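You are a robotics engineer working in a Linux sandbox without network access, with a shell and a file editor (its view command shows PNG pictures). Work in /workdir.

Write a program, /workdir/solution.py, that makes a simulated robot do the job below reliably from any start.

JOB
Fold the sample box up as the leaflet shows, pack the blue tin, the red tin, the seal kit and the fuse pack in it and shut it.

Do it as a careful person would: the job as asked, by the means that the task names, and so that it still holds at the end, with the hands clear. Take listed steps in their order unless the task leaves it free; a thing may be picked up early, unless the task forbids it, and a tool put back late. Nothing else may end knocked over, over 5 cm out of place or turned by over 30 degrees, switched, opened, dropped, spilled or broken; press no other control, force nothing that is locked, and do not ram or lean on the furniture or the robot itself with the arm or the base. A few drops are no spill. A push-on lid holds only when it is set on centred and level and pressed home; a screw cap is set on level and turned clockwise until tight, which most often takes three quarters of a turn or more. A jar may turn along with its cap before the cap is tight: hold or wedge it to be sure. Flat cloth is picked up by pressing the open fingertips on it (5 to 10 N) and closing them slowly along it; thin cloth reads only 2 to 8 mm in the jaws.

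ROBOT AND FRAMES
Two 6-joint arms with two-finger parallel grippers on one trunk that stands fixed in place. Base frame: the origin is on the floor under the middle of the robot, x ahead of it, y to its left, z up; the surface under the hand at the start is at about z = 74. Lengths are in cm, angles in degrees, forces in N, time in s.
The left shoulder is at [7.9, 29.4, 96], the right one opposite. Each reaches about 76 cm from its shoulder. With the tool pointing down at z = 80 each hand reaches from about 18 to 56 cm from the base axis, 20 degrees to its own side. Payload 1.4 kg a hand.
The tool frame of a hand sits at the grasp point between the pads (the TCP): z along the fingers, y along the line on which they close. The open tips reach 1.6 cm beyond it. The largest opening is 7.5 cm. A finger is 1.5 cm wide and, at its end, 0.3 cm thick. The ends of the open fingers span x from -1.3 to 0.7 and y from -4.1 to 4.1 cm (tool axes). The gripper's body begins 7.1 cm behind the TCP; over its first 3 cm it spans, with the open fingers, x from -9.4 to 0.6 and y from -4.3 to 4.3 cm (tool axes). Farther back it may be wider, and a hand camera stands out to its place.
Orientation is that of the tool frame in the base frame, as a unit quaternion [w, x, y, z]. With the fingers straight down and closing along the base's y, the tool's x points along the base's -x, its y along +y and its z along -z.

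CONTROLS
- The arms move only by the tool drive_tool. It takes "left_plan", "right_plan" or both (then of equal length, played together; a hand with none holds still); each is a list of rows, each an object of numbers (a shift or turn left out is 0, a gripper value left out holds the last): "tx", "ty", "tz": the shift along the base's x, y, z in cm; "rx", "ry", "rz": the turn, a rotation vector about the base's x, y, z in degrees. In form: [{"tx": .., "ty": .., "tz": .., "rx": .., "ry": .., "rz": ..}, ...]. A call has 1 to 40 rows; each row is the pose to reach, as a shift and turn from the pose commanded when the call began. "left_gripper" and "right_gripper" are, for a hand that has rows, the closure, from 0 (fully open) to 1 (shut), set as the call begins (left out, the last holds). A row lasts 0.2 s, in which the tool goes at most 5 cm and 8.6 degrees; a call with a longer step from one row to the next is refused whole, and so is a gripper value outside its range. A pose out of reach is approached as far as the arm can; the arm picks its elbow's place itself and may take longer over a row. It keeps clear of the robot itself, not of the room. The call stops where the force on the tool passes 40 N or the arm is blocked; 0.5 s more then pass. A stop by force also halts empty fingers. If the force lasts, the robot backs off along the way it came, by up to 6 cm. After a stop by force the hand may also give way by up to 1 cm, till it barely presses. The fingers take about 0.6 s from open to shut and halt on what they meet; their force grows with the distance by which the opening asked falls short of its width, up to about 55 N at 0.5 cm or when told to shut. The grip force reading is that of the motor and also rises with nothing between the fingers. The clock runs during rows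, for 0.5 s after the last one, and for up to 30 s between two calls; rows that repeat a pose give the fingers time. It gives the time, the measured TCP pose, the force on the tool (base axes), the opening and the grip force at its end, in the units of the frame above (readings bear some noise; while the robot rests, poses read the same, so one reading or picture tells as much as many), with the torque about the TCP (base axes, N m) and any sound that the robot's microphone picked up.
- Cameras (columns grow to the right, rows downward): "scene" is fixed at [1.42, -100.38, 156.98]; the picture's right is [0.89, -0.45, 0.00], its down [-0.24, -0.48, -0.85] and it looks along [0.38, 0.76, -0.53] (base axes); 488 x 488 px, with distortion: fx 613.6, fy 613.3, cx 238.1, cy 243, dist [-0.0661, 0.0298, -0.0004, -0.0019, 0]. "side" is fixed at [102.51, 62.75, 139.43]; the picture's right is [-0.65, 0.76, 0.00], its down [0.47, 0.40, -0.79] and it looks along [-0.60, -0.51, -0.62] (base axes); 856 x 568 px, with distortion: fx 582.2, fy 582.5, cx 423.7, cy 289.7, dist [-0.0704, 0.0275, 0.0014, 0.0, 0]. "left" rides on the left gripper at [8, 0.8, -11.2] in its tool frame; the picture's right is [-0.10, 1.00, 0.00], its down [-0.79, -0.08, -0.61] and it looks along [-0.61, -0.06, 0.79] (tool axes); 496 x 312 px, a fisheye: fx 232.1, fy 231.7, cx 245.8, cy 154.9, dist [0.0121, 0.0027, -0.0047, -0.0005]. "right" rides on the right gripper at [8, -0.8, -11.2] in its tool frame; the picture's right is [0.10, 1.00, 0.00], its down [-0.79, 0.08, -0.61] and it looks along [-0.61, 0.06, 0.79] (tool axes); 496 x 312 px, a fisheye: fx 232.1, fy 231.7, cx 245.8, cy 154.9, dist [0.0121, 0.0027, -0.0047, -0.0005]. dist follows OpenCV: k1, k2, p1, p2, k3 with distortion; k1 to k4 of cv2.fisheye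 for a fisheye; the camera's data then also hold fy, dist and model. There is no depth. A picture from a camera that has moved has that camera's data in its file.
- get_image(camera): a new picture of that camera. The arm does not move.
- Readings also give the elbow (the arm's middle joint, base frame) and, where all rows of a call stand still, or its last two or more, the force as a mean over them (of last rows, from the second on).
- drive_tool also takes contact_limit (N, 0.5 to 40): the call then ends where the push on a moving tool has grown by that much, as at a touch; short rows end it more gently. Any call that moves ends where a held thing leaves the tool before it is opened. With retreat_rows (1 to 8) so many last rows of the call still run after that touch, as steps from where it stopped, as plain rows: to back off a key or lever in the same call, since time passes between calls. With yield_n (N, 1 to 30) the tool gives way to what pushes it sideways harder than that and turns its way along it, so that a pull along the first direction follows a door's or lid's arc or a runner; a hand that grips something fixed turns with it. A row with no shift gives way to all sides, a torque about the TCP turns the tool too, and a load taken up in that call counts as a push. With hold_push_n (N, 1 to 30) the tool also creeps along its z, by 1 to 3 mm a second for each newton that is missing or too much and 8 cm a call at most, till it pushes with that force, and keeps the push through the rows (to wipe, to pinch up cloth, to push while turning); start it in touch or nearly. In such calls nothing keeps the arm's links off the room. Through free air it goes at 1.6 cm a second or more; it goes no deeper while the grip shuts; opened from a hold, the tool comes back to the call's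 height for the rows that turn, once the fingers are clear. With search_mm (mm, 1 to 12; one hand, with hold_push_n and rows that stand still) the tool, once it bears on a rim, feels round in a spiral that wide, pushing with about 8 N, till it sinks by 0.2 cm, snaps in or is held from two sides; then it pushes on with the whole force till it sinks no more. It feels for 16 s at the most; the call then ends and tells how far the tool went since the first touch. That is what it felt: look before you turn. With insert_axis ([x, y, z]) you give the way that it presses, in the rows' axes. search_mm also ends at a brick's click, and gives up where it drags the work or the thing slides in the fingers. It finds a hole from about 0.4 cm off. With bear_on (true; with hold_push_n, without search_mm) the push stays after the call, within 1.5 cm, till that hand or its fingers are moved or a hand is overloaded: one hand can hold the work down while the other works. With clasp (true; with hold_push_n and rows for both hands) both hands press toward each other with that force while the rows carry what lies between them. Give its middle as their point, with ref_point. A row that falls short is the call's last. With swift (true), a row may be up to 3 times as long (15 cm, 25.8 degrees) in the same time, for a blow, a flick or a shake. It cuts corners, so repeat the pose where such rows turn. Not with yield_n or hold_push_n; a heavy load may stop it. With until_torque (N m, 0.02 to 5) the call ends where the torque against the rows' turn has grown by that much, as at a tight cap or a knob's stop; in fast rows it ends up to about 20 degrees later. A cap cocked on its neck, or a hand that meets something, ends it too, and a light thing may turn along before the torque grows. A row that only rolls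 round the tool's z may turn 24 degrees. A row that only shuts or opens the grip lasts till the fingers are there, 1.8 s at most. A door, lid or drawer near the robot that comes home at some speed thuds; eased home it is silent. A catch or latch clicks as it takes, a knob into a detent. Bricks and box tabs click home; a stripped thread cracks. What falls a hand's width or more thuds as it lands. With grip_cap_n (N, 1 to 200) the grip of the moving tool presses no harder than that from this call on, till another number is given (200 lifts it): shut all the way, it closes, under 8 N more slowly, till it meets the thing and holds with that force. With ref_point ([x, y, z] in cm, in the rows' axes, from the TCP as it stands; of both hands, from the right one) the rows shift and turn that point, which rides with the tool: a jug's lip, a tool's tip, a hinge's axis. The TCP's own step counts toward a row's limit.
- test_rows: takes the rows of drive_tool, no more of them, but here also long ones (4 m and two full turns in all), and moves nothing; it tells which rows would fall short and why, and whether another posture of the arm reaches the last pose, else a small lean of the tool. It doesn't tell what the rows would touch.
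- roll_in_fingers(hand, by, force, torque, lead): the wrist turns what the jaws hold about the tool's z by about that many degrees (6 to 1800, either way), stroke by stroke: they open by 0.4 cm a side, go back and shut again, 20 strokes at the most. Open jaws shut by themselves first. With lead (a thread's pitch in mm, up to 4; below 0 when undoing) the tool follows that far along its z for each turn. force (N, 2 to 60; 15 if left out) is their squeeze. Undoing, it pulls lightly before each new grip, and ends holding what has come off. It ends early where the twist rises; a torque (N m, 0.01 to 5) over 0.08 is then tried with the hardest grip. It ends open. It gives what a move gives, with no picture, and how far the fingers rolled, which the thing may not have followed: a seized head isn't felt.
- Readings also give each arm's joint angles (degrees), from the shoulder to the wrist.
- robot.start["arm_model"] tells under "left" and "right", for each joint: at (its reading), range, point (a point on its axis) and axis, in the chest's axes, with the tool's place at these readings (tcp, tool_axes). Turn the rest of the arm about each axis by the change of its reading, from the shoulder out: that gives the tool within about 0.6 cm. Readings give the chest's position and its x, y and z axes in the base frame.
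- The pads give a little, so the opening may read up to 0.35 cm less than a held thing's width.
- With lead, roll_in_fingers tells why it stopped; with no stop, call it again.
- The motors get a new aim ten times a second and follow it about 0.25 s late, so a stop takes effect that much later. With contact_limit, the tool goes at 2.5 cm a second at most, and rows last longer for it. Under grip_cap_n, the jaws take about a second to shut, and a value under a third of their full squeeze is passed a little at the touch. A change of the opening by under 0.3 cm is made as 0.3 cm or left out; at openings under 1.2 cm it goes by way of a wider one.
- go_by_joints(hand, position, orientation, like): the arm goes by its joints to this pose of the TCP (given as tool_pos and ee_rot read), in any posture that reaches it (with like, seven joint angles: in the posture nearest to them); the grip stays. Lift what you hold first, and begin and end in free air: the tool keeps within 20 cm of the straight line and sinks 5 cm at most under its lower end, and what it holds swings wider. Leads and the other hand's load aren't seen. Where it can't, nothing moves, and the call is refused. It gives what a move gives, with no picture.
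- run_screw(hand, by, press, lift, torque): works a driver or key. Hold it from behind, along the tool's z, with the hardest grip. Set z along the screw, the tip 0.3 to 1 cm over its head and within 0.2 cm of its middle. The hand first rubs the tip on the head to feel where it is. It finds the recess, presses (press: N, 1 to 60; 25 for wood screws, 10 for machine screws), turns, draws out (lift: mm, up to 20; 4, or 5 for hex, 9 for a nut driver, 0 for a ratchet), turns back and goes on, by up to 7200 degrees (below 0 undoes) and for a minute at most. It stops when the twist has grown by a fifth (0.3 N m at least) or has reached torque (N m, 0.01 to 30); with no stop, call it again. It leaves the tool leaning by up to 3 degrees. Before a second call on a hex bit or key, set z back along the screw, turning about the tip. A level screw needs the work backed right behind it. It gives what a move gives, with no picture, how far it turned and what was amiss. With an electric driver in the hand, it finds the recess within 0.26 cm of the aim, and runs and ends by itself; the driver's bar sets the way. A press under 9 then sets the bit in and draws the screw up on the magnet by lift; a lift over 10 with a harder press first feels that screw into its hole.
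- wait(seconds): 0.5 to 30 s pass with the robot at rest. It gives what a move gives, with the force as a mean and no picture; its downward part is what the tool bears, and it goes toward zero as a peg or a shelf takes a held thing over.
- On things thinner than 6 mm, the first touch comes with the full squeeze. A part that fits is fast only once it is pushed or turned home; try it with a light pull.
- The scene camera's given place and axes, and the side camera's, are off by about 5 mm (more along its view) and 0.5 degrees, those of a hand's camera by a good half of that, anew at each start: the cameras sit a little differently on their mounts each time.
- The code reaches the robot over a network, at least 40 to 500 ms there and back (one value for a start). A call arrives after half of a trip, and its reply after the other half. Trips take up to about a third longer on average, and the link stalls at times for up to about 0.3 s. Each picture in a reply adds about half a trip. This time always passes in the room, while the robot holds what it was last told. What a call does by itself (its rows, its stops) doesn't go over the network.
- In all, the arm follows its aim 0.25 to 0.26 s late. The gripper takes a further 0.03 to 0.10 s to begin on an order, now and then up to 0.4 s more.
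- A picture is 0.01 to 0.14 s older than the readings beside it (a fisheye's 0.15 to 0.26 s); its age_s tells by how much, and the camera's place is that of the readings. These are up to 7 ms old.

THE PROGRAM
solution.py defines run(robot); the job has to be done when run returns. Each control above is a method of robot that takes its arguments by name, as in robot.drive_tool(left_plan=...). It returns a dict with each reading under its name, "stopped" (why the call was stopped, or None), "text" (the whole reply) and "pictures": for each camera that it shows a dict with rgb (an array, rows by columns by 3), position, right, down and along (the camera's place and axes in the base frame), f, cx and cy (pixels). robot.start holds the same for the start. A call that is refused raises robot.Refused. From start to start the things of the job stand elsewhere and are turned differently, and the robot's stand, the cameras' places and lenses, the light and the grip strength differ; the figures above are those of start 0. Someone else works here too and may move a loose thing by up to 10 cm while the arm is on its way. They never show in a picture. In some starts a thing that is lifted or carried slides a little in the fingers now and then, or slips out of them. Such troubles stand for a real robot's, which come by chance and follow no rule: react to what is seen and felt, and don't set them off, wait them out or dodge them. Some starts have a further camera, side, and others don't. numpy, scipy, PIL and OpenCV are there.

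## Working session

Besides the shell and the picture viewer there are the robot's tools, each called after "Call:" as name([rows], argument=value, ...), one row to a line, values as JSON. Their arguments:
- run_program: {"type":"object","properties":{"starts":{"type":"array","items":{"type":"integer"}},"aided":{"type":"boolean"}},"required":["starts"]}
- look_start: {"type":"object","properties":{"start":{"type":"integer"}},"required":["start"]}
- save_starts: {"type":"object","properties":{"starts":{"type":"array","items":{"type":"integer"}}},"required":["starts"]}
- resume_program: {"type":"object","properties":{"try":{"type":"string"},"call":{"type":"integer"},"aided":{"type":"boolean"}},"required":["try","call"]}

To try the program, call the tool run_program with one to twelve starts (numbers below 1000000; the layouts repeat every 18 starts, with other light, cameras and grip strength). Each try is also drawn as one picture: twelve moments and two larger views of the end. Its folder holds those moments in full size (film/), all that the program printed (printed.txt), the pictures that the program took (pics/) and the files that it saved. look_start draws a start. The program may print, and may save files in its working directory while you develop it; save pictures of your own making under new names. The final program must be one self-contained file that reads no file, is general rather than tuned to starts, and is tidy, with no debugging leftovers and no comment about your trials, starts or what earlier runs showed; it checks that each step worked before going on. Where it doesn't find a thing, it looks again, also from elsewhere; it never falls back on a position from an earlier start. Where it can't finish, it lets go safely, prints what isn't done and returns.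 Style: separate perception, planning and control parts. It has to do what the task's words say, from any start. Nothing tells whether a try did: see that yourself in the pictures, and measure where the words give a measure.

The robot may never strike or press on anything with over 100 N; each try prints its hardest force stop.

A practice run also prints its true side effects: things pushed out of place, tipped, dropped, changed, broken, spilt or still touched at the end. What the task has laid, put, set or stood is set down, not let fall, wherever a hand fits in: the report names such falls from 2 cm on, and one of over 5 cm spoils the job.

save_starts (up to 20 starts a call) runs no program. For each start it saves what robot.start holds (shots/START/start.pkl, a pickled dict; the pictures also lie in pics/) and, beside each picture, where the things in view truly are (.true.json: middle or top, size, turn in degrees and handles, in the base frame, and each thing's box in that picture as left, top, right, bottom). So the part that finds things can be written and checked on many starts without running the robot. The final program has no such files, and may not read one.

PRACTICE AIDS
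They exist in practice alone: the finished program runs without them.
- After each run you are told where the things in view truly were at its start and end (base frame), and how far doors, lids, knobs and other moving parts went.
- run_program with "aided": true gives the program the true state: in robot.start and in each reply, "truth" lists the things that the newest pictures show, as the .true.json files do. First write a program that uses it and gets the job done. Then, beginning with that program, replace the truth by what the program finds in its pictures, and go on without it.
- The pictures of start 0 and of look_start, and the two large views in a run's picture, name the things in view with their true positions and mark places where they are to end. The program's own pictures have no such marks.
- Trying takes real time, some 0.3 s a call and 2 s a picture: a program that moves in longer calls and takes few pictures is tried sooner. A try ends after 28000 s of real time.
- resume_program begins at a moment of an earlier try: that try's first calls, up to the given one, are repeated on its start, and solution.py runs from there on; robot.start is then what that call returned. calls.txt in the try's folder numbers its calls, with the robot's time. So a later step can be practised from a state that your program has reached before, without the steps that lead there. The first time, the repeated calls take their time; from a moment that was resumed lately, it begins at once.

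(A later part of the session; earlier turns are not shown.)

```bash
cd /workdir; sed -n 420,830p src/5_steps.py
```

```text
    place.look(holder, arm, creases=doubts(14, 'front'))
    if place.box['front'] < 35:
        raise Trouble('the front wall does not stay up')


def roll_front(place):
    """Sweep the top and the inner wall over the ears and squeeze the inner wall against the front wall.

    A first sweep close to the wall breaks the crease of the top, which has to take most of the bend. The second one
    lets the front wall lean outward, since leaning inward it jams the sides and the ears.
    """
    arm = place.front

    def lead(v, z, push=(0, 0), slant=25, gap=5.8):
        return astride(place.box, v, z, slant, gap / 2, push)

    def trail(v, z, push=(0, 0), slant=45, gap=5.8):
        return astride(place.box, v, z, slant, -gap / 2, push)

    def sweep(radius, out, pushes, slant):
        for a, push in pushes.items():
            arm.move(lead(radius * sin(a) - 0.45 * cos(a) - HALF_DEPTH - out, WALL + 0.15 + radius * cos(a), push, slant), step=0.5)

    if place.box['front'] < 30:
        raise_front(place)
    brace(place, place.back, 4.5, -V, 20, 33)
    bend = place.box['top'] + place.box['inner']
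    if bend < 80:
        place.travel(arm, lead(-21, 8, slant=45), 5.8)
        arm.move(lead(-17.5, 5.5, slant=45), *[lead(*behind_front(angle, 8), 45) for angle in (55, 72, 90)], step=1.5)
        if bend < 25:
            sweep(3.2, 0, {20: (5.5, -1), 40: (5, -3.5), 60: (3, -6)}, 35)
            arm.move(lead(-9, 8.4, slant=30), lead(-10.5, 8.8, slant=30), step=1)
        sweep(4.1, 0.4, {50: (0, -2), 75: (-1, -6), 95: (-2, -8), 110: (-2.5, -7)}, 22)
        descent = (-5.5, 2.7, (-2, -6), 8, 5), (-5.7, 1.5, (-1, -5), 0, 4.3)
    else:
        place.travel(arm, trail(-18, 7), 5.8)
        arm.move(trail(-15, 2), *[trail(*behind_front(angle, 2.9)) for angle in (52, 72, 90)], step=1)
        arm.move(trail(-9.4, 3, (8, -1), 50, 3.5), gap=3.5)
        arm.move(trail(-9.4, 3, (7, -3), 25, 3.5), step=0.5, spin=3)
        descent = (-6, 3.4, (4, -9), 5, 3.5), (-6.5, 2.3, (2, -8), 0, 3), (-7, 1.5, (0, -6), 0, 2.5)
    for v, z, push, slant, gap in descent:
        for pull in (0, 2, 4):
            arm.move(lead(v - pull / 4, z, vec(*push) - (pull, 0), slant, gap), gap=gap, step=0.6, spin=4)
            if arm.pose().tip[2] < arm.way.tip[2] + 0.8:
                break
    arm.move(lead(-8.4, 1.4, (0, -3), 0, 1), gap=0, cap=30, step=0.5, spin=3)
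    arm.grip(0)
    for count in range(8 if arm.gap < 3 else 0):
        if count == 4:
            arm.grip(3)
        arm.grip(0, cap=60)
        place.rig.wait(1.5)
        if arm.gap < 1.1:
            break
    if not 0.6 < arm.gap < 1.4 or arm.pose().tip[2] > arm.way.tip[2] + 1:
        place.expect({'front': 52, 'top': 35, 'inner': 30})
        raise Trouble('the inner wall does not lie against the front wall')
    place.expect({'front': 90, 'top': 75, 'inner': 105, **{side + ' side': 88 for side in SIDES},
                  **{side + ' front ear': 90 for side in SIDES}})


def click_home(place):
    """Pinch the doubled wall and bear down and outward, so that the inner wall creeps down till its tabs click home."""
    arm = place.front

    def pinch(z, down=0, out=0):
        return aim(place.box, vec(-1.5, FRONT_RIDGE, z), -Z, -U, push=vec(0, -out, -down), twist=-U * 0.02 * out)

    if place.box['front'] < 80 or place.box['top'] + place.box['inner'] < 155:
        roll_front(place)
    elif arm.gap > 2:
        place.approach(arm, lambda box: front_way(box, z=10), 3)
        brace(place, place.back, 4.5, -V, 20, 33)
        arm.move(pinch(6), pinch(1.9), step=2)
    for cap, down, out in ((20, 27, 15), (26, 30, 15), (16, 28, 17), (34, 31, 15)):
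        if place.rig.clicks >= 2:
            break
        arm.move(arm.pose(), gap=1.8)
        arm.move(pinch(1.9))
        arm.grip(0, rows=6, cap=cap)
        if arm.gap < 0.55:
            raise Trouble('the doubled wall is not between the fingers')
        arm.move(pinch(1.3, down, out), step=0.7)
        for _ in range(8):
            if place.rig.clicks < 2:
                place.rig.wait(2.5)
        arm.move(pinch(1.4, 3))
    arm.move(arm.pose(), gap=2.2)
    arm.move(pinch(8))
    unbrace(place.back)
    if place.rig.clicks < 2:
        raise Trouble('the tabs do not click home')
    place.expect({'top': 80, 'inner': 100})


def front_way(box, push=0, z=2.0, pitch=0):
    """The hand that holds the tray by its front wall."""
    return aim(box, vec(-1.5, FRONT_RIDGE, z), lean(pitch, U), -U, push=-Z * push)


def take_tray(place):
    arm = place.front
    if arm.gap < 1.4 and norm(arm.way.tip - front_way(place.box).tip) < 2:
        return
    place.approach(arm, lambda box: front_way(box, z=10), 3)
    arm.move(front_way(place.box, z=6), front_way(place.box), step=2)
    arm.grip(0, rows=3, cap=50)
    if not 0.5 < arm.gap < 1.4:
        raise Trouble('the front wall is not between the fingers')


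def shift_tray(place, station):
    take_tray(place)
    goal = place.box.placed(*station)
    place.front.move(front_way(place.box, z=2.2), front_way(goal, z=2.2), front_way(goal), step=1.5, spin=3)
    place.box = goal
    if place.front.gap < 0.5:
        raise Trouble('the tray has slipped out of the fingers')


def pinch_again(place, pitch):
    """Take a new hold of the front wall, with the fingers leaning along it."""
    place.front.grip(2.2)
    place.front.move(front_way(place.box, pitch=pitch))
    place.front.grip(0, rows=3, cap=50)


def break_back(place):
    """Pin the back wall and swing the tray up about its crease, so that this crease gives and not that of the lid."""
    arm, holder = place.back, place.front

    def pin(z, press=0):
        return astride(place.box, 11.6, z, -55, push=(0, -press), u=0)

    def swing(*angles):
        holder.move(*[front_way(place.box.but(tilt=-angle), pitch=25) for angle in angles], step=2, spin=4)

    place.travel(arm, pin(9), 0, 15)
    place.look(holder, arm)
    arm.move(pin(2), pin(CARD, 20), step=2)
    pinch_again(place, 25)
    swing(15, 30, 40, 47)
    place.rig.wait(2)
    swing(35, 22)
    arm.move(pin(2), pin(13))
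    swing(10, 0)
    pinch_again(place, 0)
    place.expect({'back': 16})


def raise_lid(place):
    """Get the fingers under the end of the lid, and swing the lid and the back wall up."""
    arm, holder = place.back, place.front

    def under(v, z, push=(0, 0)):
        return astride(place.box, v, z, -60, push=push, u=0)

    def pushing(back, lid, along, push):
        return under(*on_lid(back, lid, along, 0.3)[1:], slope(lid)[1][1:] * push)

    place.travel(arm, astride(place.box.placed(*FOR_LID), 28, 15, -45, u=0), 0, 15)
    shift_tray(place, FOR_LID)
    if place.box['back'] < 10:
        break_back(place)
    place.travel(arm, under(41, 8), 0, 15)
    place.look(holder, arm, creases=doubts(10, 'back', 'lid'))
    holder.move(front_way(place.box.but(tilt=10)), spin=3)
    arm.move(under(39, 3.5), under(31, 3.5), step=2)
    holder.move(front_way(place.box, 12), spin=3)
    arm.move(pushing(25, 25, 18.5, 1), pushing(45, 47, 17.5, 1), pushing(58, 64, 16, 1.5), pushing(66, 75, 12, 2),
             pushing(74, 86, 8.5, 3), pushing(86, 102, 7, 4), pushing(95, 118, 7, 4), step=1.5)
    place.rig.wait(4)
    arm.move(pushing(80, 95, 8, 2), pushing(66, 75, 12, 1), pushing(52, 60, 17, 1), pushing(35, 42, 19, 0), pushing(28, 30, 25, 0), step=2.5)
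    place.expect({'back': 38, 'lid': 8})
    place.look(arm, holder, creases=doubts(12, 'back', 'lid'))
    if place.box['back'] < 22:
        raise Trouble('the back wall does not stay up')


def crease_over(place, name, way_for, peak):
    """Pinch a panel of the lid and fold it over; way_for(angle, back, moment) gives the hand's way."""
    arm, angle = place.back, place.box[name]
    arm.move(way_for(angle, 3), way_for(angle), step=2)
    arm.grip(0, rows=4, cap=50)
    if not 0.08 < arm.gap < 0.7:
        raise Trouble(f'the {name} is not between the fingers')
    arm.move(*[way_for(a, 0, 0.2) for a in (*np.linspace(angle, peak, 7)[1:], peak)])
    place.rig.wait(3)
    rest = 0.645 * (peak - 13)
    arm.move(way_for((peak + rest) / 2, 0, 0.1), way_for(rest))
    arm.grip(2.5)
    arm.move(way_for(rest, 4))
    place.expect({name: rest - 2})


def bend_wing(place, side):
    name, out = side + ' wing', U * SIDES[side]
    arm, holder = place.back, place.front
    steepness = 57 if side == 'far' else 71 if place.box[name] < 30 else 64
    tilt = np.clip(steepness - place.box['back'] - place.box['lid'], 8, 32)

    def way(angle, back=0, moment=0):
        box = place.box
        rise = box['back'] - np.clip(0.15 * (angle - 60), 0, 10) * (side == 'near' and moment > 0)
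        along, inner = slope(rise + box['lid'])
        across = out * cos(angle) + inner * sin(angle)
        tip = on_lid(rise, rise + box['lid'], 13.2 + back, -CARD / 2) + out * WING_CREASE + across * 2.7
        clear = np.clip(0.26 * (angle - 90), 0, 18)
        return aim(box, tip, -along * cos(clear) - across * sin(clear), -across, twist=np.cross(out, inner) * moment)

    if place.box[name] > 75:
        return
    shift_tray(place, FOR_WINGS)
    place.travel(arm, aim(place.box, vec(2 * SIDES[side], 39, 20), lean(35, -V), V), 6)
    holder.move(front_way(place.box.but(tilt=tilt), 4), spin=4)
    place.expect({'tilt': 0.92 * tilt, 'back': place.box['back'] + 0.07 * tilt})
    place.travel(arm, way(place.box[name], 6), 6)
    place.look(arm, holder, creases=doubts(6, 'back', name))
    crease_over(place, name, way, 160)
    place.travel(arm, aim(place.box.but(tilt=0), vec(2 * SIDES[side], 39, 20), lean(35, -V), V))
    holder.move(front_way(place.box.but(tilt=0)), spin=4)
    place.expect({'tilt': 0})
    place.look(arm, holder, creases=doubts(12, 'back', name))
    if place.box[name] < 65:
        raise Trouble(f'the {name} does not stay bent')


def bend_flap(place):
    arm, holder = place.back, place.front

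    def way(angle, back=0, moment=0):
        box = place.box
        rise = box['back'] + (20 - box['back']) * np.clip((angle - 15) / 85, 0, 1) * (moment > 0)
        across = slope(rise + box['lid'] + angle)[0]
        tip = on_lid(rise, rise + box['lid'], LID, -CARD / 2) + U + across * (1.4 + back)
        return aim(box, tip, -across, -U, twist=U * moment)

    if place.box['flap'] > 45:
        return
    shift_tray(place, FOR_PACKING)
    holder.move(front_way(place.box, 12))
    place.travel(arm, way(place.box['flap'], 7), 6)
    place.look(arm, holder, creases=doubts(6, 'back', 'flap'))
    crease_over(place, 'flap', way, 100)
    arm.move(*[above for above in (way(place.box['flap'], back) for back in (5, 6.5, 8)) if arm.reaches(above)] or [arm.way])
    place.look(arm, holder, creases=doubts(12, 'back', 'flap'))
    if place.box['flap'] < 40:
        raise Trouble('the flap does not stay bent')
    holder.move(front_way(place.box))
    holder.grip(2.5)
    holder.move(front_way(place.box, z=9))
    for arm in place.arms:
        place.park(arm)


def crease_lid(place):
    """Swing the lid nearly shut once, so that its crease takes a set."""
    arm, holder = place.back, place.front

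    def stop(box, v, z):
        return astride(box, v, z, 45, u=0)

    def pushing(back, lid, along=15.3, off=0, push=1.2):
        return astride(place.box, *on_lid(back, lid, along, off)[1:], -45, 3.7, slope(lid)[1][1:] * push, u=0)

    place.approach(holder, lambda box: stop(box, -13, 7), 0, 45, creases=doubts(6, 'back', 'lid'))
    holder.move(stop(place.box, -9.6, 2.5))
    back, lid = place.box['back'], place.box['back'] + place.box['lid']
    place.travel(arm, pushing(back, lid, 24, 0, 0), 7.4)
    arm.move(pushing(back, lid, 21, 3, 0), pushing(back, lid, 15.3, 2.5, 0), step=2)
    arm.move(pushing(45, 48), pushing(60, 68), pushing(78, 90), step=2)
    arm.move(*[pushing(84, lid) for lid in (110, 130, 145, 158)], step=1.2)
    place.rig.wait(3)
    arm.move(pushing(80, 140), pushing(70, 115), pushing(55, 90), pushing(42, 70, 15.3, 2), step=2)
    arm.move(arm.way.shifted(place.box.frame()[0] @ vec(0, 10, 3)))
    place.expect({'back': 37, 'lid': 32})
    place.look(holder, arm, creases=doubts(12, 'back', 'lid'))
    if place.box['lid'] < 15:
        raise Trouble('the lid takes no crease')


def tuck_flap(place):
    """One hand brings the lid down and backs it up; the other takes it astride its front edge and steers the flap in."""
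    arm, guide, rest = place.back, place.front, np.clip(place.box['flap'], 50, 62)

    def pushing(back, lid, push=3.5, slant=40, off=0):
        return astride(place.box, *on_lid(back, lid, 6, off)[1:], -slant, -3.7, slope(lid)[1][1:] * push, u=0)

    def backing(push):
        return astride(place.box, HALF_DEPTH + CARD, 3.9, -60, 0, (-push, -push / 2), u=0)

    def force(flap):
        return 6 * np.clip((flap - rest) / (100 - rest), 0, 1)

    def tucking(lid, flap):
        along, inner = slope(lid + flap)
        tip = on_lid(90, lid, LID, -CARD / 2) + along * 3.2 - inner * CARD / 2
        slant = lid - 180 + np.degrees(np.arcsin((3.2 * sin(flap) + CARD / 2) / 4.6))
        return astride(place.box, *tip[1:], slant, -2.3, inner[1:] * force(flap) + (0, -1.5), u=0)

    def pressing(lid, slant, push):
        return astride(place.box, *on_lid(90, lid, 13.4)[1:], slant, 2.3, push, u=0)

    back, lid = place.box['back'], place.box['back'] + place.box['lid']
    place.travel(guide, astride(place.box, -13, 7, 45, u=0), 0, 45)
    guide.move(astride(place.box, -9.6, 2.5, 45, u=0))
    place.travel(arm, pushing(back, lid, 0, 55, 6), 7.4)
    arm.move(pushing(back, lid, 0, 55, 2))
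    arm.move(pushing(back, lid, 0, 55), pushing(60, 110, slant=48), pushing(75, 135), pushing(90, 151), step=1.5)
    guide.move(astride(place.box, -15, 7, 35, u=0), astride(place.box, -15, 16, 20, u=0), tucking(143, rest), gap=4.6)
    guide.move(tucking(157, rest), step=0.8)
    arm.move(arm.way.backed(4), backing(0).backed(4), step=2)
    arm.grip(0, rows=4, cap=45)
    arm.move(backing(0), backing(2), step=1)
    for lid, flap in ((157, (rest + 88) / 2), (157, 88), (158, 102), (163, 102), (169, 100)):
        place.rig.play({guide: guide.rows([tucking(lid, flap)], 0.7), arm: arm.rows([backing(2 + 1.15 * force(flap))], 0.7)})
    place.rig.play({guide: guide.rows([pressing(173, 18, (4, -5))], 0.7, 3), arm: arm.rows([backing(7)], 0.7)})
    place.rig.play({guide: guide.rows([pressing(181, -3, (0, -15))], 0.7, 3), arm: arm.rows([backing(5)], 0.7)})
    place.rig.wait(8)
    arm.move(backing(0).backed(0.5), backing(0).backed(9), step=2)
    guide.move(pressing(178, -3, (0, 0)), pressing(160, 5, (0, 0)), step=1)
    guide.move(astride(place.box, -14, 12, 30, u=0))


def shut_lid(place):
    if place.box['back'] + place.box['lid'] < 172:
        tuck_flap(place)
        place.expect({'back': 88, 'lid': 93, 'flap': 86, 'far wing': 88, 'near wing': 88})
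        place.look(place.front, place.back, creases=doubts(12, 'back', 'lid'))
    for arm in place.arms:
        place.park(arm)
    if place.box['back'] + place.box['lid'] < 172:
        place.expect({'back': 50, 'lid': 45, 'flap': 57})
        raise Trouble('the lid does not stay shut')


# --- the whole job -----------------------------------------------------------

def release(place, arm):
    """Free a hand gently and draw it back."""
    if arm.holding and arm.gap < 2:
        place.things.pop(arm.holding.name)
        arm.holding = None
    if arm.holding:
        set_aside(place, arm, cells_under(place.box.outlines()))
    if arm is place.front and place.box and place.box['tilt']:
        place.expect({'tilt': 0})
        arm.move(front_way(place.box), spin=4)
    pose, arm.bracing = arm.pose(), False
    if place.room(arm).clearance(arm.balls()) < 2:
        arm.move(pose, gap=min(OPEN, arm.gap + 2) if arm.gap > 0.08 else None)
        backs = [way for way in (pose.backed(7), pose.shifted(Z * 7), pose.backed(4)) if arm.reaches(way)]
        arm.move(*backs[:1] or [pose], step=2)


def let_go(place):
    """Get both hands out of the way, as far as that can be done."""
    for action in (release, Workplace.park):
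        for arm in (place.back, place.front):
            try:
                action(place, arm)
            except Trouble as trouble:
                print(f'the {arm.hand} hand is not clear yet: {trouble}')


Step = namedtuple('Step', 'name action arguments creases', defaults=((), ()))
FRONT, LID_CREASES = ['front', 'top', 'inner'], ['back', 'lid']
STEPS = [Step('find the box', calibrate),
         Step('find the things', take_stock),
         Step('make room', make_room),
         *[Step(f'raise the {side} side', raise_side, [side], [f'{side} side', f'{side} front ear', f'{side} back ear'])
           for side in ('near', 'far')],
         *[Step(f'fold the {end} ears in', fold_ears, [end], [f'{side} {end} ear' for side in SIDES]) for end in ENDS],
         Step('raise the front wall', raise_front, [], FRONT),
         Step('roll the front wall over', roll_front, [], FRONT),
         Step('lock the tabs', click_home, [], FRONT),
         Step('raise the lid', raise_lid, [], LID_CREASES),
         *[Step(f'bend the {side} wing', bend_wing, [side], ['back', f'{side} wing']) for side in SIDES],
         Step('bend the flap', bend_flap, [], ['back', 'flap']),
         *[Step(f'pack the {name}', pack, [name]) for name in THINGS],
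         Step('crease the lid', crease_lid, [], LID_CREASES),
         Step('shut the lid', shut_lid, [], LID_CREASES)]


def attempt(place, step, tries=4):
    """Do a step; after a trouble let go, look what state the box is in and try again. Tells whether it is done."""
    for count in range(tries):
        try:
            if count and place.top is not None:
                place.look(*place.arms, creases=doubts(30, *step.creases))
            step.action(place, *step.arguments)
            return True
        except (Trouble, place.rig.robot.Refused) as trouble:
            print(f'{step.name}: {trouble}')
            let_go(place)
    return False


def run(robot):
    place = Workplace(robot)
    for index, step in enumerate(STEPS):
        if not attempt(place, step):
            print('Not done:', ', '.join(step.name for step in STEPS[index:]))
            return
    print('The box is folded, packed and shut.')
```

```bash
cd /workdir; cat dev/s.sh dev/f.sh dev/ed.py; cat dev/harness.py; ls runs | tail -30
```

```text
printf "import sys; sys.path.insert(0,'/workdir/dev')\nfrom harness import go\ndef run(robot):\n    go(robot,$1)\n" > /workdir/solution.py
# f.sh RUN from to max
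sed -n "/${2:-.}/,/${3:-zzzz}/p" /workdir/runs/$1/log.txt | sed -E 's/; the commanded[^)]*//; s/stopped in row [0-9]+ //; s/ v3 s0\.[6-9][0-9]//; s/ r[0-9] / /; s/ \([0-9]+s cpu[0-9]+\)//; s/the force on the tool passed its limit at/FORCE/; s/\(the readings[^)]*\)?//; s/a move was cut short//; s/ L[0-9]+ / /; s/the held thing left the tool/LEFT/; s/front (-?[0-9])/f\1/g; s/top (-?[0-9])/t\1/g; s/inner (-?[0-9])/i\1/g' | cut -c1-${5:-125} | head -${4:-40}
def sub(p,*pairs):
    p='/workdir/src/'+{1:'1_model',2:'2_perception',3:'3_planning',4:'4_control',5:'5_steps'}[p]+'.py'
    s=open(p).read()
    for a,b in zip(pairs[::2],pairs[1::2]):
        if isinstance(a,tuple):
            i=s.index(a[0]); j=s.index(a[1],i) if a[1] else len(s); s=s[:i]+b+s[j:]
        else:
            assert a in s,a
            s=s.replace(a,b)
    open(p,'w').write(s)
    import glob
    compile(''.join(open(q).read() for q in sorted(glob.glob('/workdir/src/*.py'))),'x','exec')
import re,sys,glob,pickle,time,traceback,os,types
import numpy as np
job=types.ModuleType('job'); sys.modules['job']=job
SRC=''.join(open(p).read() for p in sorted(glob.glob('/workdir/src/*.py')))
open('job_src.py','w').write(SRC)
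exec(compile(SRC,'job_src.py','exec'),job.__dict__)
from job import *
np.set_printoptions(precision=1,suppress=True,linewidth=200)
LOG=open('log.txt','a')
def log(*a): print(re.sub(r'\[ ','[',re.sub(r'\.(?=[ \]])','',re.sub(' +',' ',' '.join(map(str,a))))),file=LOG,flush=True)
NAMES={'front':'front wall','top':'wall top','inner':'inner wall','back':'back wall','lid':'lid','flap':'lid flap'}
class Spy:
    def __init__(s,r,n=0): s.r=r; s.start=r.start; s.n=n; s.truth={}; s.t=0; s.take(r.start); s.n=n; s.pics=0
    def take(s,r):
        s.n+=1; s.t=r.get('t',s.t)
        for t in r.get('truth',[]): s.truth[t['name']]=dict(t,n=s.n)
        return r
    def __getattr__(s,k):
        if k=='Refused': return s.r.Refused
        def f(**a):
            t0=s.t
            try: r=s.take(getattr(s.r,k)(**a)); s.pics+=k=='get_image'
            except s.r.Refused as e: log('  REFUSED',s.n,k,str(e)[:200]); raise
            if k=='go_by_joints': log('  anchor',s.n,a['hand'],'%.1fs'%(s.t-t0),vec(*r[a['hand']+'_tool_pos'])-a['position'],r['stopped'] or '')
            if k in('drive_tool','wait'):
                extra=[l for l in r['text'].split('\n') if not l.startswith(('t:','left_','right_','chest','left joints','right joints','stops so'))]
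                if extra: log('  TEXT',s.n,r['t'],[l.replace('hand out of reach, approached as far as the arm can','SHORT')[:170] for l in extra])
            if k=='test_rows' and('short' in r['text'] or VERB>2): log('  TEST',r['text'][:200].replace('\n',' '))
            return r
        return f
    def crease(s,c,mirror=1):
        if c not in NAMES:
            side,rest=c.split(' ',1); n=('right ' if (side=='far')==(mirror>0) else 'left ')+rest.replace('wing','lid wing')
        else: n=NAMES[c]
        t=s.truth.get('sample box '+n); return None if t is None else t['now']
VERB=1; SPY=None; PLACE=None
def tbox(place):
    b=SPY.truth['sample box']; box=Box.flat(*b['centre'][:2],b['yaw'])
    for c in CREASES: box[c]=SPY.crease(c,box.mirror) or 0.
    if b['tilt']>1:
        box['tilt']=b['tilt']; d=np.array(b['centre'])-box.world(Z*.15); box['x']+=d[0]; box['y']+=d[1]
    return box
def short(c): return ''.join(w[0] for w in c.split()) if ' ' in c else c
def state(place,only=None):
    if not SPY.truth: return ''
    b=tbox(place); return f"({b['x']:.1f},{b['y']:.1f},{b['yaw']:.0f}"+(f",t{b['tilt']}" if b['tilt'] else '')+') '+' '.join(f'{short(c)} {b[c]:.0f}' for c in only or CREASES if abs(b.get(c,0))>.5)
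def st(tag,arm=None,only=None):
    x=''
    if arm and SPY.truth:
        b=tbox(PLACE); F=-np.array(PLACE.rig.reply[arm.hand+'_ft_force'])@b.frame()[0]
        P=arm.pose(); x=f'{arm.hand[0]} {b.local(P.tip)} d{(P.tip-arm.way.tip)@b.frame()[0]} r{norm(turn_of(P.axes@arm.way.axes.T)):.0f} F{np.int32(np.round(F))} g{arm.gap:.2f}'
    log('  ',tag,x,state(PLACE,only).split(') ',1)[-1] if only and arm else state(PLACE,only))
job.st=st; job.log=log
_look=Workplace.look
def look(self,*arms,**k):
    before=self.box; n0=SPY.n; t0=time.time(); views=[]; ov=self.view
    self.view=lambda *a,**kk:(views.append(ov(*a,**kk)),views[-1])[1]
    try: fit=_look(self,*arms,**k)
    finally: del self.view
    b=self.box; cr=k.get('creases') or ()
    if SPY.truth:
        t=tbox(self); e=(t.world(NONE)-b.world(NONE))@t.frame()[0]
        if cr or norm(e-getattr(self,'e0',0))>.35 or fit.support<.6 or VERB>1: log(f" look {SPY.n} v{len(views)} s{fit.support:.2f} e({e[0]:.1f},{e[1]:.1f},{wrap(t['yaw']-b['yaw']):.0f}) at({t['x']:.1f},{t['y']:.1f},{t['yaw']:.0f})",*[f'{short(c)} {b[c]:.0f}/{t[c]:.0f}' for c in cr])
        self.e0=e
    else:
        t=None
        if cr or fit.support<.6: log(f" look {SPY.n} v{len(views)} s{fit.support:.2f} at({b['x']:.1f},{b['y']:.1f},{b['yaw']:.0f})",*[f'{short(c)} {b[c]:.0f}' for c in cr])
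    os.makedirs('looks',exist_ok=True)
    pickle.dump(dict(before=dict(before),after=dict(b),truth=t and dict(t),k=k,n=(n0,SPY.n),cams=[(v.position,v.axes,v.slack,v.raw) for v in views]),open(f'looks/{SPY.n}.pkl','wb'))
    return fit
Workplace.look=look
_vi=View.__init__
def vi(s,p,slack): p.setdefault('table',(-.3,.02,170)); _vi(s,p,slack); s.raw={k:(cv2.imencode('.jpg',v[...,::-1],[1,95])[1] if k=='rgb' else v) for k,v in p.items()}
View.__init__=vi
Rig.__getstate__=lambda s:{k:v for k,v in s.__dict__.items() if k!='robot'}
def wrapf(name,after):
    f=getattr(job,name)
    def g(*a,**k):
        r=f(*a,**k); after(r,*a,**k); return r
    setattr(job,name,g)
wrapf('fit_arms',lambda r,*a:log(' calib',r[0][:,0],r[0][:,1].round(2).tolist(),'misfit %.2f'%r[2],[len(s) for s in a[1]]))
TRACE=()
ONLY={'sweep':['front','top','inner','far front ear','near front ear','far side'],'bite':['far side','near side','top','inner'],'roll_front':['front','top','inner','far front ear','near front ear','far side'],'crease_top':['front','top','inner','far front ear','far side'],'click_home':['front','top','inner'],'crease_over':['back','lid','flap','far wing','near wing']}
def traced(name):
    f=getattr(Rig,name)
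    def g(s,*a,**k):
        try: return f(s,*a,**k)
        finally:
            fr=[x for i,x in enumerate(traceback.extract_stack()) if not i or x.filename=='job_src.py' and x.name not in('move','grip','play','both','settle')][-1]
            if SPY and SPY.truth and (fr.name in TRACE or name=='wait' and fr.name in('bite','crease_over')):
                arm=list(a[0])[0] if name=='play' else s.last
                st(f'{SPY.n} L{fr.lineno}',arm,ONLY.get(fr.name) or ([c for c in CREASES if 'ear' in c.split() or 'side' in c] if 'ear' in fr.name else ['back','lid','flap']))
            if name=='play': s.last=list(a[0])[0]
    setattr(Rig,name,g)
traced('play'); traced('wait')
def thing_err(n,t):
    x=SPY.truth.get(n)
    return f'{n} {t.foot[:2]}'+(f" e{np.array(x['centre'][:2])-t.foot[:2]} {0 if t.kind.round else wrap(2*(x['yaw']-t['yaw']))/2:.0f}" if x else '')
wrapf('look_closely',lambda r,p,arm,n:log(' close',r,n in p.things and thing_err(n,p.things[n])))
wrapf('pick',lambda r,p,n,*a,**k:log(' pick',n,r and (r.arm.hand,round(r.heading),r.slant,r.arm.gap)))
wrapf('set_down',lambda r,p,a,foot,h:log(' set',*[thing_err(n,t) for n,t in p.things.items() if norm(t.foot-foot)<.1]))
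def fix(place,u=.3,v=.4):
    t=tbox(place); p=t.world(vec(-u,-v,0)); place.box=place.box.but(x=p[0],y=p[1])
def go(robot,src=None,first=0,last=99,verb=1,retry=False,trace=(),pre=None):
    """src: try folder holding the checkpoint made after step first-1"""
    global SPY,VERB,PLACE,TRACE; VERB=verb; TRACE=trace
    if src:
        place,n,truth=pickle.load(open(f'/workdir/runs/{src}/ck{first}.pkl','rb')); SPY=Spy(robot,n); SPY.truth={**truth,**SPY.truth}; place.rig.robot=SPY
        pickle.dump((place,n,truth),open(f'ck{first}.pkl','wb'))
    else: SPY=Spy(robot); place=Workplace(SPY)
    PLACE=place
    if not hasattr(place.rig,'tints'): place.rig.tints={c:(-.3,.02,170) for c in ('left','right','scene','side')}
    for a in place.arms:
        if not hasattr(a,'trim'): a.trim=NONE
        if not hasattr(a,'bracing'): a.bracing=bool(a is place.back and a.way.force.any())
    if pre: exec(pre,globals(),{'place':place})
    job.print=lambda *a:(log('PRINT',SPY.n,*a,state(place)),[st(x.hand,x,['x']) for x in place.arms if SPY.truth and x.way.position[2]<90],print(*a))
    for i,step in enumerate(job.STEPS):
        name,fn,args=step[:3]
        if not first<=i<=last: continue
        t0=time.time(); c0=time.process_time()
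        try:
            if not retry: fn(place,*args)
            elif not job.attempt(place,step,retry): raise Trouble('gave up')
        except Exception as e:
            log('FAIL',i,name,'n',SPY.n,repr(e),state(place)); log(''.join(traceback.format_tb(e.__traceback__)[-3:])[-700:] if not isinstance(e,Trouble) else [f'{f.name}:{f.lineno}' for f in traceback.extract_tb(e.__traceback__)[1:]])
            for c in list(place.fixed)+['left','right']: SPY.get_image(camera=c)
            print('FAIL',name); return place
        pickle.dump((place,SPY.n,SPY.truth),open(f'ck{i+1}.pkl','wb'))
        log(f'== ck{i+1} n{SPY.n} t{SPY.t:.0f} ({time.time()-t0:.0f}s cpu{time.process_time()-c0:.0f}) {name}',state(place))
        if name=='find the things': log('  ',[thing_err(n,t) for n,t in place.things.items()],'edge',place.edge)
    return place
131_start34
132_start34
133_start34
134_start34
135_start36
135_start37
139_start37
139_start38
139_start41
139_start42
139_start43
139_start48
140_start48
141_start39
141_start40
141_start44
141_start45
141_start46
141_start47
141_start49
141_start50
141_start51
141_start52
141_start53
141_start66
142_start52
143_start52
144_start52
145_start52
146_start52
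```

```bash
cd /workdir; cat src/2_perception.py
```

```text
# =============================================================================
# Perception
# =============================================================================

class Camera:
    """The place and the lens of the camera that took a picture."""

    def __init__(self, picture):
        self.lens = {key: picture[key] for key in ('f', 'fy', 'cx', 'cy', 'dist', 'model')}
        self.position = np.array(picture['position'], float)
        self.axes = np.array([picture[key] for key in ('right', 'down', 'along')], float).T

    def moved(self, step):
        camera = copy.copy(self)
        camera.position, camera.axes = self.position + step[:3], turn(step[3:]) @ self.axes
        return camera

    def project(self, points):
        x, y, z = np.moveaxis((points - self.position) @ self.axes, -1, 0)
        k = self.lens['dist']
        if self.lens['model'] == 'fisheye':
            r = np.hypot(x, y) + 1e-9
            angle = np.arctan2(r, z)
            a2 = np.minimum(angle ** 2, 2.2)
            scale = angle * (1 + a2 * (k[0] + a2 * (k[1] + a2 * (k[2] + a2 * k[3])))) / r
            a, b = x * scale, y * scale
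        else:
            x, y = x / np.maximum(z, 1), y / np.maximum(z, 1)
            r2 = x * x + y * y
            scale = 1 + r2 * (k[0] + r2 * (k[1] + r2 * k[4]))
            a = x * scale + 2 * k[2] * x * y + k[3] * (r2 + 2 * x * x)
            b = y * scale + k[2] * (r2 + 2 * y * y) + 2 * k[3] * x * y
        return np.clip(np.stack([self.lens['f'] * a + self.lens['cx'], self.lens['fy'] * b + self.lens['cy']], -1), -9e3, 9e3)


def tints(rgb):
    """Warmth, greenness and brightness of each pixel. A colour cast only shifts the first two."""
    red, green, blue = np.log(rgb + 8).transpose(2, 0, 1)
    return red - blue, green - (red + blue) / 2, rgb.max(2)


def table_tint(picture):
    """The tint that the table has in a camera, from a picture of much of it: it is the bluest large thing there."""
    middle = GRID[(abs(GRID[..., 0] - 39) < 12) & (abs(GRID[..., 1]) < 55)]
    pixels = Camera(picture).project(middle)
    seen = np.stack([sample(image, pixels) for image in tints(picture['rgb'].astype(np.float32))], 1)
    seen = seen[seen[:, 2] > 0.45 * np.percentile(seen[:, 2], 85)]
    return np.median(seen[seen[:, 0] <= np.percentile(seen[:, 0], 30)], 0) + (0.03, 0, 0)


class View(Camera):
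    """A picture with its camera, and what each pixel seems to show.

    slack tells how far the camera's place (cm) and direction (degrees) may be off.
    """

    def __init__(self, picture, slack):
        super().__init__(picture)
        self.slack = np.repeat(slack, 3)
        rgb = cv2.GaussianBlur(picture['rgb'].astype(np.float32), (0, 0), 0.7)
        (warmth, greenness, value), table = tints(rgb), picture['table']
        alike = (abs(warmth - table[0]) < 0.16) & (abs(greenness - table[1]) < 0.06) & (value > 0.48 * table[2])
        if alike.sum() > 1500:
            table = [np.median(a[alike]) for a in (warmth, greenness, value)]
        self.warmth, self.greenness, self.value = warmth - table[0], greenness - table[1], value / table[2]
        shade = np.clip(self.warmth - 0.8, 0, 0.5)
        self.card = (self.value > 0.4 - 0.6 * shade) & (self.warmth > 0.5) & (abs(self.greenness - 0.05 - shade / 4) < 0.11)
        glaring = (self.value > 0.85) & (warmth > max(0.07, table[0] + 0.33)) & (greenness > max(0.025, table[1] + 0.015))
        self.card |= glaring & (self.greenness < 0.16)
        self.table = (self.value > 0.4) & (abs(self.warmth) < 0.2) & (abs(self.greenness) < 0.06)
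        bare = self.table | (self.value > 0.15) & (self.warmth < 0.08)
        self.lit = (self.value > 0.4) | self.card | bare
        self.label = (self.value > 1) & (abs(self.warmth - 0.35) < 0.2)
        self.contrast = (rgb[..., 0] - rgb[..., 2]) / table[2]
        self.card_votes = (1.3 * self.card - 0.7 * bare - 0.3 * self.lit).astype(np.float32)[::2, ::2].copy()

    def from_above(self, image, height):
        """An image of this view laid over the grid of the table, as if all it shows were at that height."""
        return sample(image, self.project(GRID + Z * height))

    def cover(self, outlines, scale=1):
        """The pixels that these outlines cover."""
        pixels = np.split(self.project(np.vstack(outlines)) / scale, np.cumsum([len(o) for o in outlines])[:-1])
        return paint(self.lit[::scale, ::scale].shape, pixels)

    def colour(self, name):
        """The pixels that have the colour of a thing."""
        warmth, greenness = self.warmth, self.greenness
        return (self.value > 0.3) & {
            'blue tin': (warmth + 2 * greenness < -0.27) & (warmth < -0.08),
            'red tin': (warmth > 0.5) & (greenness < -0.1),
            'seal kit': (greenness > 0.13) & (warmth < 0.55) & (warmth + greenness > 0.25),
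            'fuse pack': (warmth > 0.55) & (greenness > 0.02)}[name]


CELL = 0.5
GRID = np.stack(np.meshgrid(np.arange(8, 90, CELL), np.arange(-72, 72, CELL), [TABLE], indexing='ij'), -1)[:, :, 0]
WITHIN_REACH = np.clip((74 - norm(abs(GRID[..., :2]) - (7.9, 29.4))) / 12, 0, 1) * (abs(GRID[..., 1]) < 66)


def on_grid(points):
    """Column and row of places on the grid of the table."""
    return (np.asarray(points)[..., 1::-1] - GRID[0, 0, 1::-1]) / CELL


def sample(image, pixels):
    pixels = np.asarray(pixels, np.float32)
    flat = pixels if pixels.ndim == 3 else pixels.reshape(1, -1, 2)
    return cv2.remap(image.astype(np.float32), flat[..., 0], flat[..., 1], cv2.INTER_LINEAR).reshape(pixels.shape[:-1])


def paint(shape, polygons):
    mask = np.zeros(shape, np.uint8)
    for polygon in polygons:
        cv2.fillPoly(mask, [np.round(polygon * 16).astype(np.int32)], 1, shift=4)
    return mask


def cells_under(outlines):
    return paint(GRID.shape[:2], [on_grid(outline) for outline in outlines])


def distance_to(mask):
    """For each cell of the grid, how far the nearest cell of a mask is."""
    return cv2.distanceTransform(np.uint8(mask == 0), cv2.DIST_L2, 5) * CELL


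def climb(state, score, steps, halvings=3):
    """Pattern search for the state with the best score."""
    best = score(state)
    for level in range(halvings + 1):
        for _ in range(12):
            before = best
            for name, step in steps.items():
                for sign in (1, -1):
                    other = state.but({name: state[name] + sign * step / 2 ** level})
                    value = score(other)
                    if value > best:
                        state, best = other, value
                        break
            if best == before:
                break
    return state, best


# --- the box -----------------------------------------------------------------

Fit = namedtuple('Fit', 'box doubt moves information support')


def doubts(degrees, *creases):
    return dict.fromkeys(creases, degrees)


def overlap(box, views):
    """How well the box covers the card in the views."""
    outlines = box.outlines()
    return sum(cv2.sumElems(view.card_votes * view.cover(outlines, 2))[0] for view in views)


def search_box(box, views, spread):
    """Coarse search for the place and for the angles that are in doubt; spread gives the doubt of each."""
    def score(other):
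        return overlap(other, views) - 3 * sum(((other[name] - box[name]) / spread[name]) ** 2 for name in spread)

    steps = {name: min(doubt, 4 if name in 'xy' else 8) for name, doubt in spread.items()}
    found = climb(box, score, {name: step for name, step in steps.items() if name not in CREASES}, 2)[0]
    for name in 2 * [name for name in CREASES if spread.get(name, 0) > 8]:
        angles = box[name] + np.arange(-2.5 * spread[name], 2.5 * spread[name], 5)
        least = -60 if 'ear' in name.split() else -3
        found = max([found] + [found.but({name: a}) for a in angles if least < a < 130], key=score)
    return climb(found, score, steps, 2)[0]


def _edges():
    points, directions, panels = [], [], []
    for index, panel in enumerate(PANELS.values()):
        p, d = along_outline(panel.outline, 0.7)
        middle = (p + np.roll(p, -1, 0)) / 2
        points, directions, panels = points + [middle], directions + [d], panels + [index] * len(p)
    return np.vstack(points), np.vstack(directions), np.array(panels)


EDGE_POINTS, EDGE_DIRECTIONS, EDGE_PANELS = _edges()
Matches = namedtuple('Matches', 'points panels normals pixels expected')


def place_points(box, points, panels):
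    frames = box.panel_frames()
    axes, origins = np.array([f[0] for f in frames])[panels], np.array([f[1] for f in frames])[panels]
    return np.einsum('nij,nj->ni', axes, points) + origins


def match_outline(box, view, reach):
    """For points on the box's outline in a view, the nearby pixels where the card really ends."""
    def pixels_of(points):
        return view.project(place_points(box, points, EDGE_PANELS))

    middle = pixels_of(EDGE_POINTS)
    normals = unit(pixels_of(EDGE_POINTS + 0.1 * EDGE_DIRECTIONS) - middle)[:, ::-1] * [1, -1]
    covered = view.cover(box.outlines())
    ahead, behind = (sample(covered, middle + normals * side * 2.5) for side in (1, -1))
    normals *= np.where(ahead < behind, 1, -1)[:, None]
    face = np.sign(((pixels_of(EDGE_POINTS + Z * CARD / 2) - middle) * normals).sum(1))
    points = EDGE_POINTS + Z * CARD / 2 * face[:, None]
    pixels = pixels_of(points)
    free = (abs(ahead - behind) > 0.9) & (sample(covered, pixels + 5 * normals) < 0.1)
    keep = free & (sample(view.lit, pixels + 3 * normals) > 0.9) & (sample(view.lit, pixels - 3 * normals) > 0.9)
    points, panels, normals, pixels = points[keep], EDGE_PANELS[keep], normals[keep], pixels[keep]
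    if not keep.any():
        return Matches(points, panels, normals, pixels, 0)
    offsets = np.arange(-reach - 3, reach + 3.1, 0.5)
    line = pixels[:, None] + normals[:, None] * offsets[:, None]
    contrast, card, lit = (sample(image, line) for image in (view.contrast, view.card, view.lit))
    drop = contrast[:, 4:-8] - contrast[:, 8:-4]
    drop *= (card[:, :-12] > 0.5) & (card[:, 12:] < 0.5) & (lit[:, 12:] > 0.9) & (lit[:, 9:-3] > 0.9)
    best = np.clip((drop / (1 + 0.5 * (offsets[6:-6] / reach) ** 2)).argmax(1), 1, drop.shape[1] - 2)
    before, peak, after = (drop[np.arange(len(best)), best + i] for i in (-1, 0, 1))
    good = (peak > 0.08) & (peak >= np.maximum(before, after))
    shift = offsets[6:-6][best] + 0.25 * (before - after) / np.minimum(before - 2 * peak + after, -1e-6)
    return Matches(points[good], panels[good], normals[good], (pixels + normals * shift[:, None])[good], len(good))


def refine_box(box, views, spread, expected=None, reaches=(8, 5, 3, 3)):
    """Fit the box's outline to the views, letting each camera move within its slack."""
    names, count = list(spread), len(spread)
    stiffness = np.concatenate([list(spread.values())] + [view.slack for view in views]) ** -2.0
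    prior = np.r_[[(expected or box)[name] for name in names], np.zeros(6 * len(views))]
    state = np.r_[[box[name] for name in names], np.zeros(6 * len(views))]

    def unpack(state):
        return box.but(zip(names, state)), [v.moved(m) for v, m in zip(views, state[count:].reshape(-1, 6))]

    def misses(state):
        guess, cameras = unpack(state)
        return np.concatenate([((view.project(place_points(guess, m.points, m.panels)) - m.pixels) * m.normals).sum(1)
                               for view, m in zip(cameras, matches)])

    for reach in reaches:
        guess, cameras = unpack(state)
        matches = [match_outline(guess, view, reach) for view in cameras]
        miss = misses(state)
        slope = np.stack([(misses(state + 0.02 * e) - miss) / 0.02 for e in np.eye(len(state))], 1)
        for _ in range(4):
            weight = 0.5 / (1 + (miss * 4 / reach) ** 2)
            information = slope.T @ (slope * weight[:, None])
            step = np.linalg.solve(information + np.diag(stiffness), slope.T @ (weight * miss) + stiffness * (state - prior))
            state, miss = state - step, miss - slope @ step
    doubt = dict(zip(names, np.sqrt(np.diag(np.linalg.inv(information + np.diag(stiffness))))))
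    support = (abs(miss) < 1.5).sum() / max(40, sum(m.expected for m in matches))
    return Fit(unpack(state)[0], doubt, state[count:].reshape(-1, 6), information, support)


def fit_box(box, views, spread):
    """The best fit of the box, tried from several angles of each crease that is in great doubt."""
    fit = refine_box(search_box(box, views, spread), views, spread, box)
    for name in [name for name in CREASES if spread.get(name, 0) > 20]:
        starts = [fit.box.but({name: angle}) for angle in range(0, 121, 20) if 12 < abs(angle - fit.box[name]) < 2 * spread[name]]
        fits = [refine_box(start, views, spread, box) for start in starts]
        fit = max([fit] + fits, key=lambda other: other.support + 0.01 * (other is fit))
    return fit


def fit_camera(box, view):
    """How the camera of a view has to move so that the flat blank lies where it is seen."""
    seen, _ = climb(box, lambda other: overlap(other, [view]), {'x': 2, 'y': 2, 'yaw': 3}, 2)
    spin = vec(0, 0, box['yaw'] - seen['yaw'])
    shift = box.world(NONE) + turn(spin) @ (view.position - seen.world(NONE)) - view.position
    loose = view.moved(np.r_[shift, spin])
    loose.slack = np.repeat((2.0, 6.0), 3)
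    fit = refine_box(box, [loose], {}, reaches=(20, 14, 9, 6, 4, 3, 3))
    total = turn_of(turn(fit.moves[0, 3:]) @ turn(spin))
    return fit._replace(moves=np.r_[shift + fit.moves[0, :3], total])


FINGER_EDGES = [((0.5, 4.1, 1.12), (0, 1, 0.2)), ((0.5, 4.185, 0.72), (0, 1, 0.2)), ((0.5, 4.295, 0.12), (0, 1, 0.2)),
                ((0.5, 4.4, -0.48), (0, 1, 0.2)), ((0.5, 4.53, -1), (0, 1, 0.25)), ((0.05, 3.8, 1.43), (0, -1, 0.25)),
                ((-0.67, 3.8, 1.19), (0, -1, 0.2)), ((-1.17, 3.8, 0.69), (0, -1, 0.15))] + 3 * [((0.5, 3.94, 1.58), (0, 0, 1))]


def fit_mount(view, position, axes):
    """How far a hand's camera sits from its given place (tool axes), from the outline of the open fingers."""
    edges = np.array([np.array(edge) * [1, side, 1] for side in (1, -1) for edge in FINGER_EDGES]) @ axes.T
    points = edges[:, 0] + position
    brightness = np.clip(view.value, 0.28, 0.72)
    pixels = view.project(points)
    normals = unit(view.project(points + 0.05 * edges[:, 1]) - pixels)
    slopes = np.stack([(view.project(points - 0.01 * axis) - pixels) / 0.01 for axis in axes.T], -1)
    shifts = np.mgrid[-0.9:0.91:0.06, -0.9:0.91:0.06, -0.9:0.91:0.06].reshape(3, -1).T
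    moved = pixels + np.einsum('pik,gk->gpi', slopes, shifts)
    shift = shifts[(sample(brightness, moved + 1.2 * normals) - sample(brightness, moved - 1.2 * normals)).sum(1).argmax()]
    offsets = np.arange(-3, 3.1, 0.25)
    for _ in range(3):
        line = view.project(points - axes @ shift)[:, None] + normals[:, None] * offsets[:, None]
        rise = np.clip(np.diff(sample(brightness, line)), 0, None) ** 2
        misses = rise @ (offsets[1:] - 0.125) / (rise.sum(1) + 1e-9)
        shift = shift + np.linalg.lstsq(np.einsum('pi,pik->pk', normals, slopes), misses, rcond=None)[0]
    return shift


def find_blank(views):
    """Where the flat blank lies, from views in which it may be anywhere."""
    votes = sum(view.from_above(1.0 * view.card - view.table - 0.3 * (view.lit & ~view.card), CARD) for view in views)
    votes = np.clip(votes, -1, 1)
    best = None
    for yaw in range(0, 360, 4):
        shape = paint((161, 161), [o[:, 1::-1] / CELL + 80 for o in Box.flat(0, 0, yaw).outlines()])
        rim = cv2.dilate(shape, np.ones((7, 7))) - shape
        score = cv2.filter2D(votes, -1, shape.astype(np.float32) - rim, borderType=cv2.BORDER_CONSTANT)
        cell = np.unravel_index(score.argmax(), score.shape)
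        if best is None or score[cell] > best[0]:
            best = score[cell], Box.flat(*GRID[cell][:2], yaw)
    spread = {'x': 3, 'y': 3, 'yaw': 6}
    middle = best[1].world(V * 7.8)
    about = Box.flat(*(2 * middle - best[1].world(NONE))[:2], best[1]['yaw'] + 180)
    return max((refine_box(box, views, spread, reaches=(20, 14, 9, 6, 4, 3)) for box in (best[1], about)),
               key=lambda fit: fit.support)


# --- the things and the table ------------------------------------------------

def thing_votes(view, name, box):
    """For each pixel, how much it speaks for a thing on the table and how much against."""
    beside_box = cv2.dilate(view.cover(box.outlines()), np.ones((5, 5))) == 0
    own = view.colour(name) & (beside_box | (name != 'fuse pack'))
    return own, np.where(own, 1, 0.5 * view.label - view.table).astype(np.float32)


def packed_votes(view, name):
    """The same for a thing in the tray, where the fuse pack stands out by its label and its bright rim."""
    own = view.colour(name)
    if name == 'fuse pack':
        coloured = np.any([view.colour(other) for other in THINGS if other != name], 0)
        own = (own & (view.warmth > 0.95) & (view.greenness > 0.12) & (view.value > 1)) | view.label
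        own &= cv2.blur(np.float32(coloured), (25, 25)) < 0.1
    return own, np.where(own, 1, 0.5 * view.label - 0.4 * view.card - view.table).astype(np.float32)


def disc(inner, outer):
    r = np.hypot(*np.mgrid[-14:15, -14:15]) * CELL
    kernel = ((r >= inner) & (r < outer)).astype(np.float32)
    return kernel / kernel.sum()


def spot_thing(name, views, box, near=None):
    """The likeliest place of a thing on the table, or None: a patch of its colour with table around it."""
    scores = []
    for view in views:
        own, votes = thing_votes(view, name, box)
        colour, body = (cv2.filter2D(view.from_above(a, 1.3), -1, disc(0, 2.7)) for a in (own, votes))
        table, more = (cv2.filter2D(view.from_above(a, 0.5), -1, disc(5, 7)) for a in (view.table, own))
        alone = np.clip(table * 2, 0, 1) * np.clip(1.3 - 8 * more, 0, 1)
        scores.append(np.clip(colour * 4, 0, 1) * np.clip(body, 0, 1) * alone + 0.5 * np.minimum(body + 0.5, 0))
    score = np.sum(scores, 0) * WITHIN_REACH
    if near is not None:
        score *= norm(GRID[..., :2] - near.foot[:2]) < 14
    cell = np.unravel_index(score.argmax(), score.shape)
    return Thing(name=name, x=GRID[cell][0], y=GRID[cell][1], z=TABLE, yaw=0.0) if score[cell] > 0.25 else None


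def fit_thing(thing, views, votes):
    """Fit a thing's outline to votes in the views."""
    def tally(other):
        total = 0
        for view, image in zip(views, votes):
            hull = cv2.convexHull(view.project(other.corners()).astype(np.float32))[:, 0]
            corner, size = hull.min(0) - 1, np.minimum(np.ptp(hull, axis=0) + 2, 200)
            fine = np.moveaxis(np.mgrid[:size[1]:0.5, :size[0]:0.5][::-1], 0, -1)
            inside = paint(fine.shape[:2], [(hull - corner) * 2]) > 0
            total += sample(image, fine + corner)[inside].sum()
        return total

    steps = {'x': 0.8, 'y': 0.8} if thing.kind.round else {'x': 0.8, 'y': 0.8, 'yaw': 12}
    starts = [thing] if thing.kind.round else [thing.but(yaw=thing['yaw'] + a) for a in (0, 45, 90, 135)]
    return max((climb(start, tally, steps) for start in starts), key=lambda found: found[1])[0]


def find_thing(name, views, box, near=None):
    thing = spot_thing(name, views, box, near)
    if thing is None:
        return None
    return fit_thing(thing, views, [thing_votes(view, name, box)[1] for view in views])


def find_packed(name, view, box):
    """A thing that lies in the tray, or None."""
    own, votes = packed_votes(view, name)
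    score = cv2.filter2D(view.from_above(own, CARD + THING_HEIGHT), -1, disc(0, 2.2))
    score *= abs(box.local(GRID)[..., :2]).max(-1) < 8
    cell = np.unravel_index(score.argmax(), score.shape)
    if score[cell] < 0.3:
        return None
    return fit_thing(Thing(name=name, x=GRID[cell][0], y=GRID[cell][1], z=TABLE + CARD, yaw=0.0), [view], [votes])


def find_table(views, box, things):
    """The cells of the grid that are table top, with or without the box and the things on them."""
    bare = np.max([view.from_above(view.table, 0) for view in views], 0) > 0.5
    taken = cells_under(box.outlines())
    top = bare | (distance_to(taken) < 1.5)
    for thing in things:
        top |= norm(GRID[..., :2] - thing.foot[:2]) < thing.radius + 2
    top = cv2.morphologyEx(np.uint8(top), cv2.MORPH_CLOSE, np.ones((3, 3)))
    top = cv2.morphologyEx(top, cv2.MORPH_OPEN, np.ones((5, 5)))
    parts = cv2.connectedComponents(top)[1]
    top = parts == parts[tuple(np.int32(on_grid(box.world(NONE))[::-1]))]
    share = (bare & top).sum(1) / np.maximum(1, (distance_to(taken) > 1.5)[:, abs(GRID[0, :, 1]) < 45].sum(1))
    edge = GRID[np.argmax(share > 0.3), 0, 0]
    return top & (GRID[..., 0] >= edge), edge


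def find_furniture(top):
    """Points that stand for whatever takes up the far part of the table."""
    depth = distance_to(top)
    taken = ((GRID[..., 0] > 54) & (depth > 0.9))[::3, ::3]
    cells, depth = GRID[::3, ::3][taken], depth[::3, ::3][taken]
    return np.vstack([cells[(depth > height / 12) & (depth < height / 12 + 5)] + Z * height for height in range(0, 32, 2)])
```

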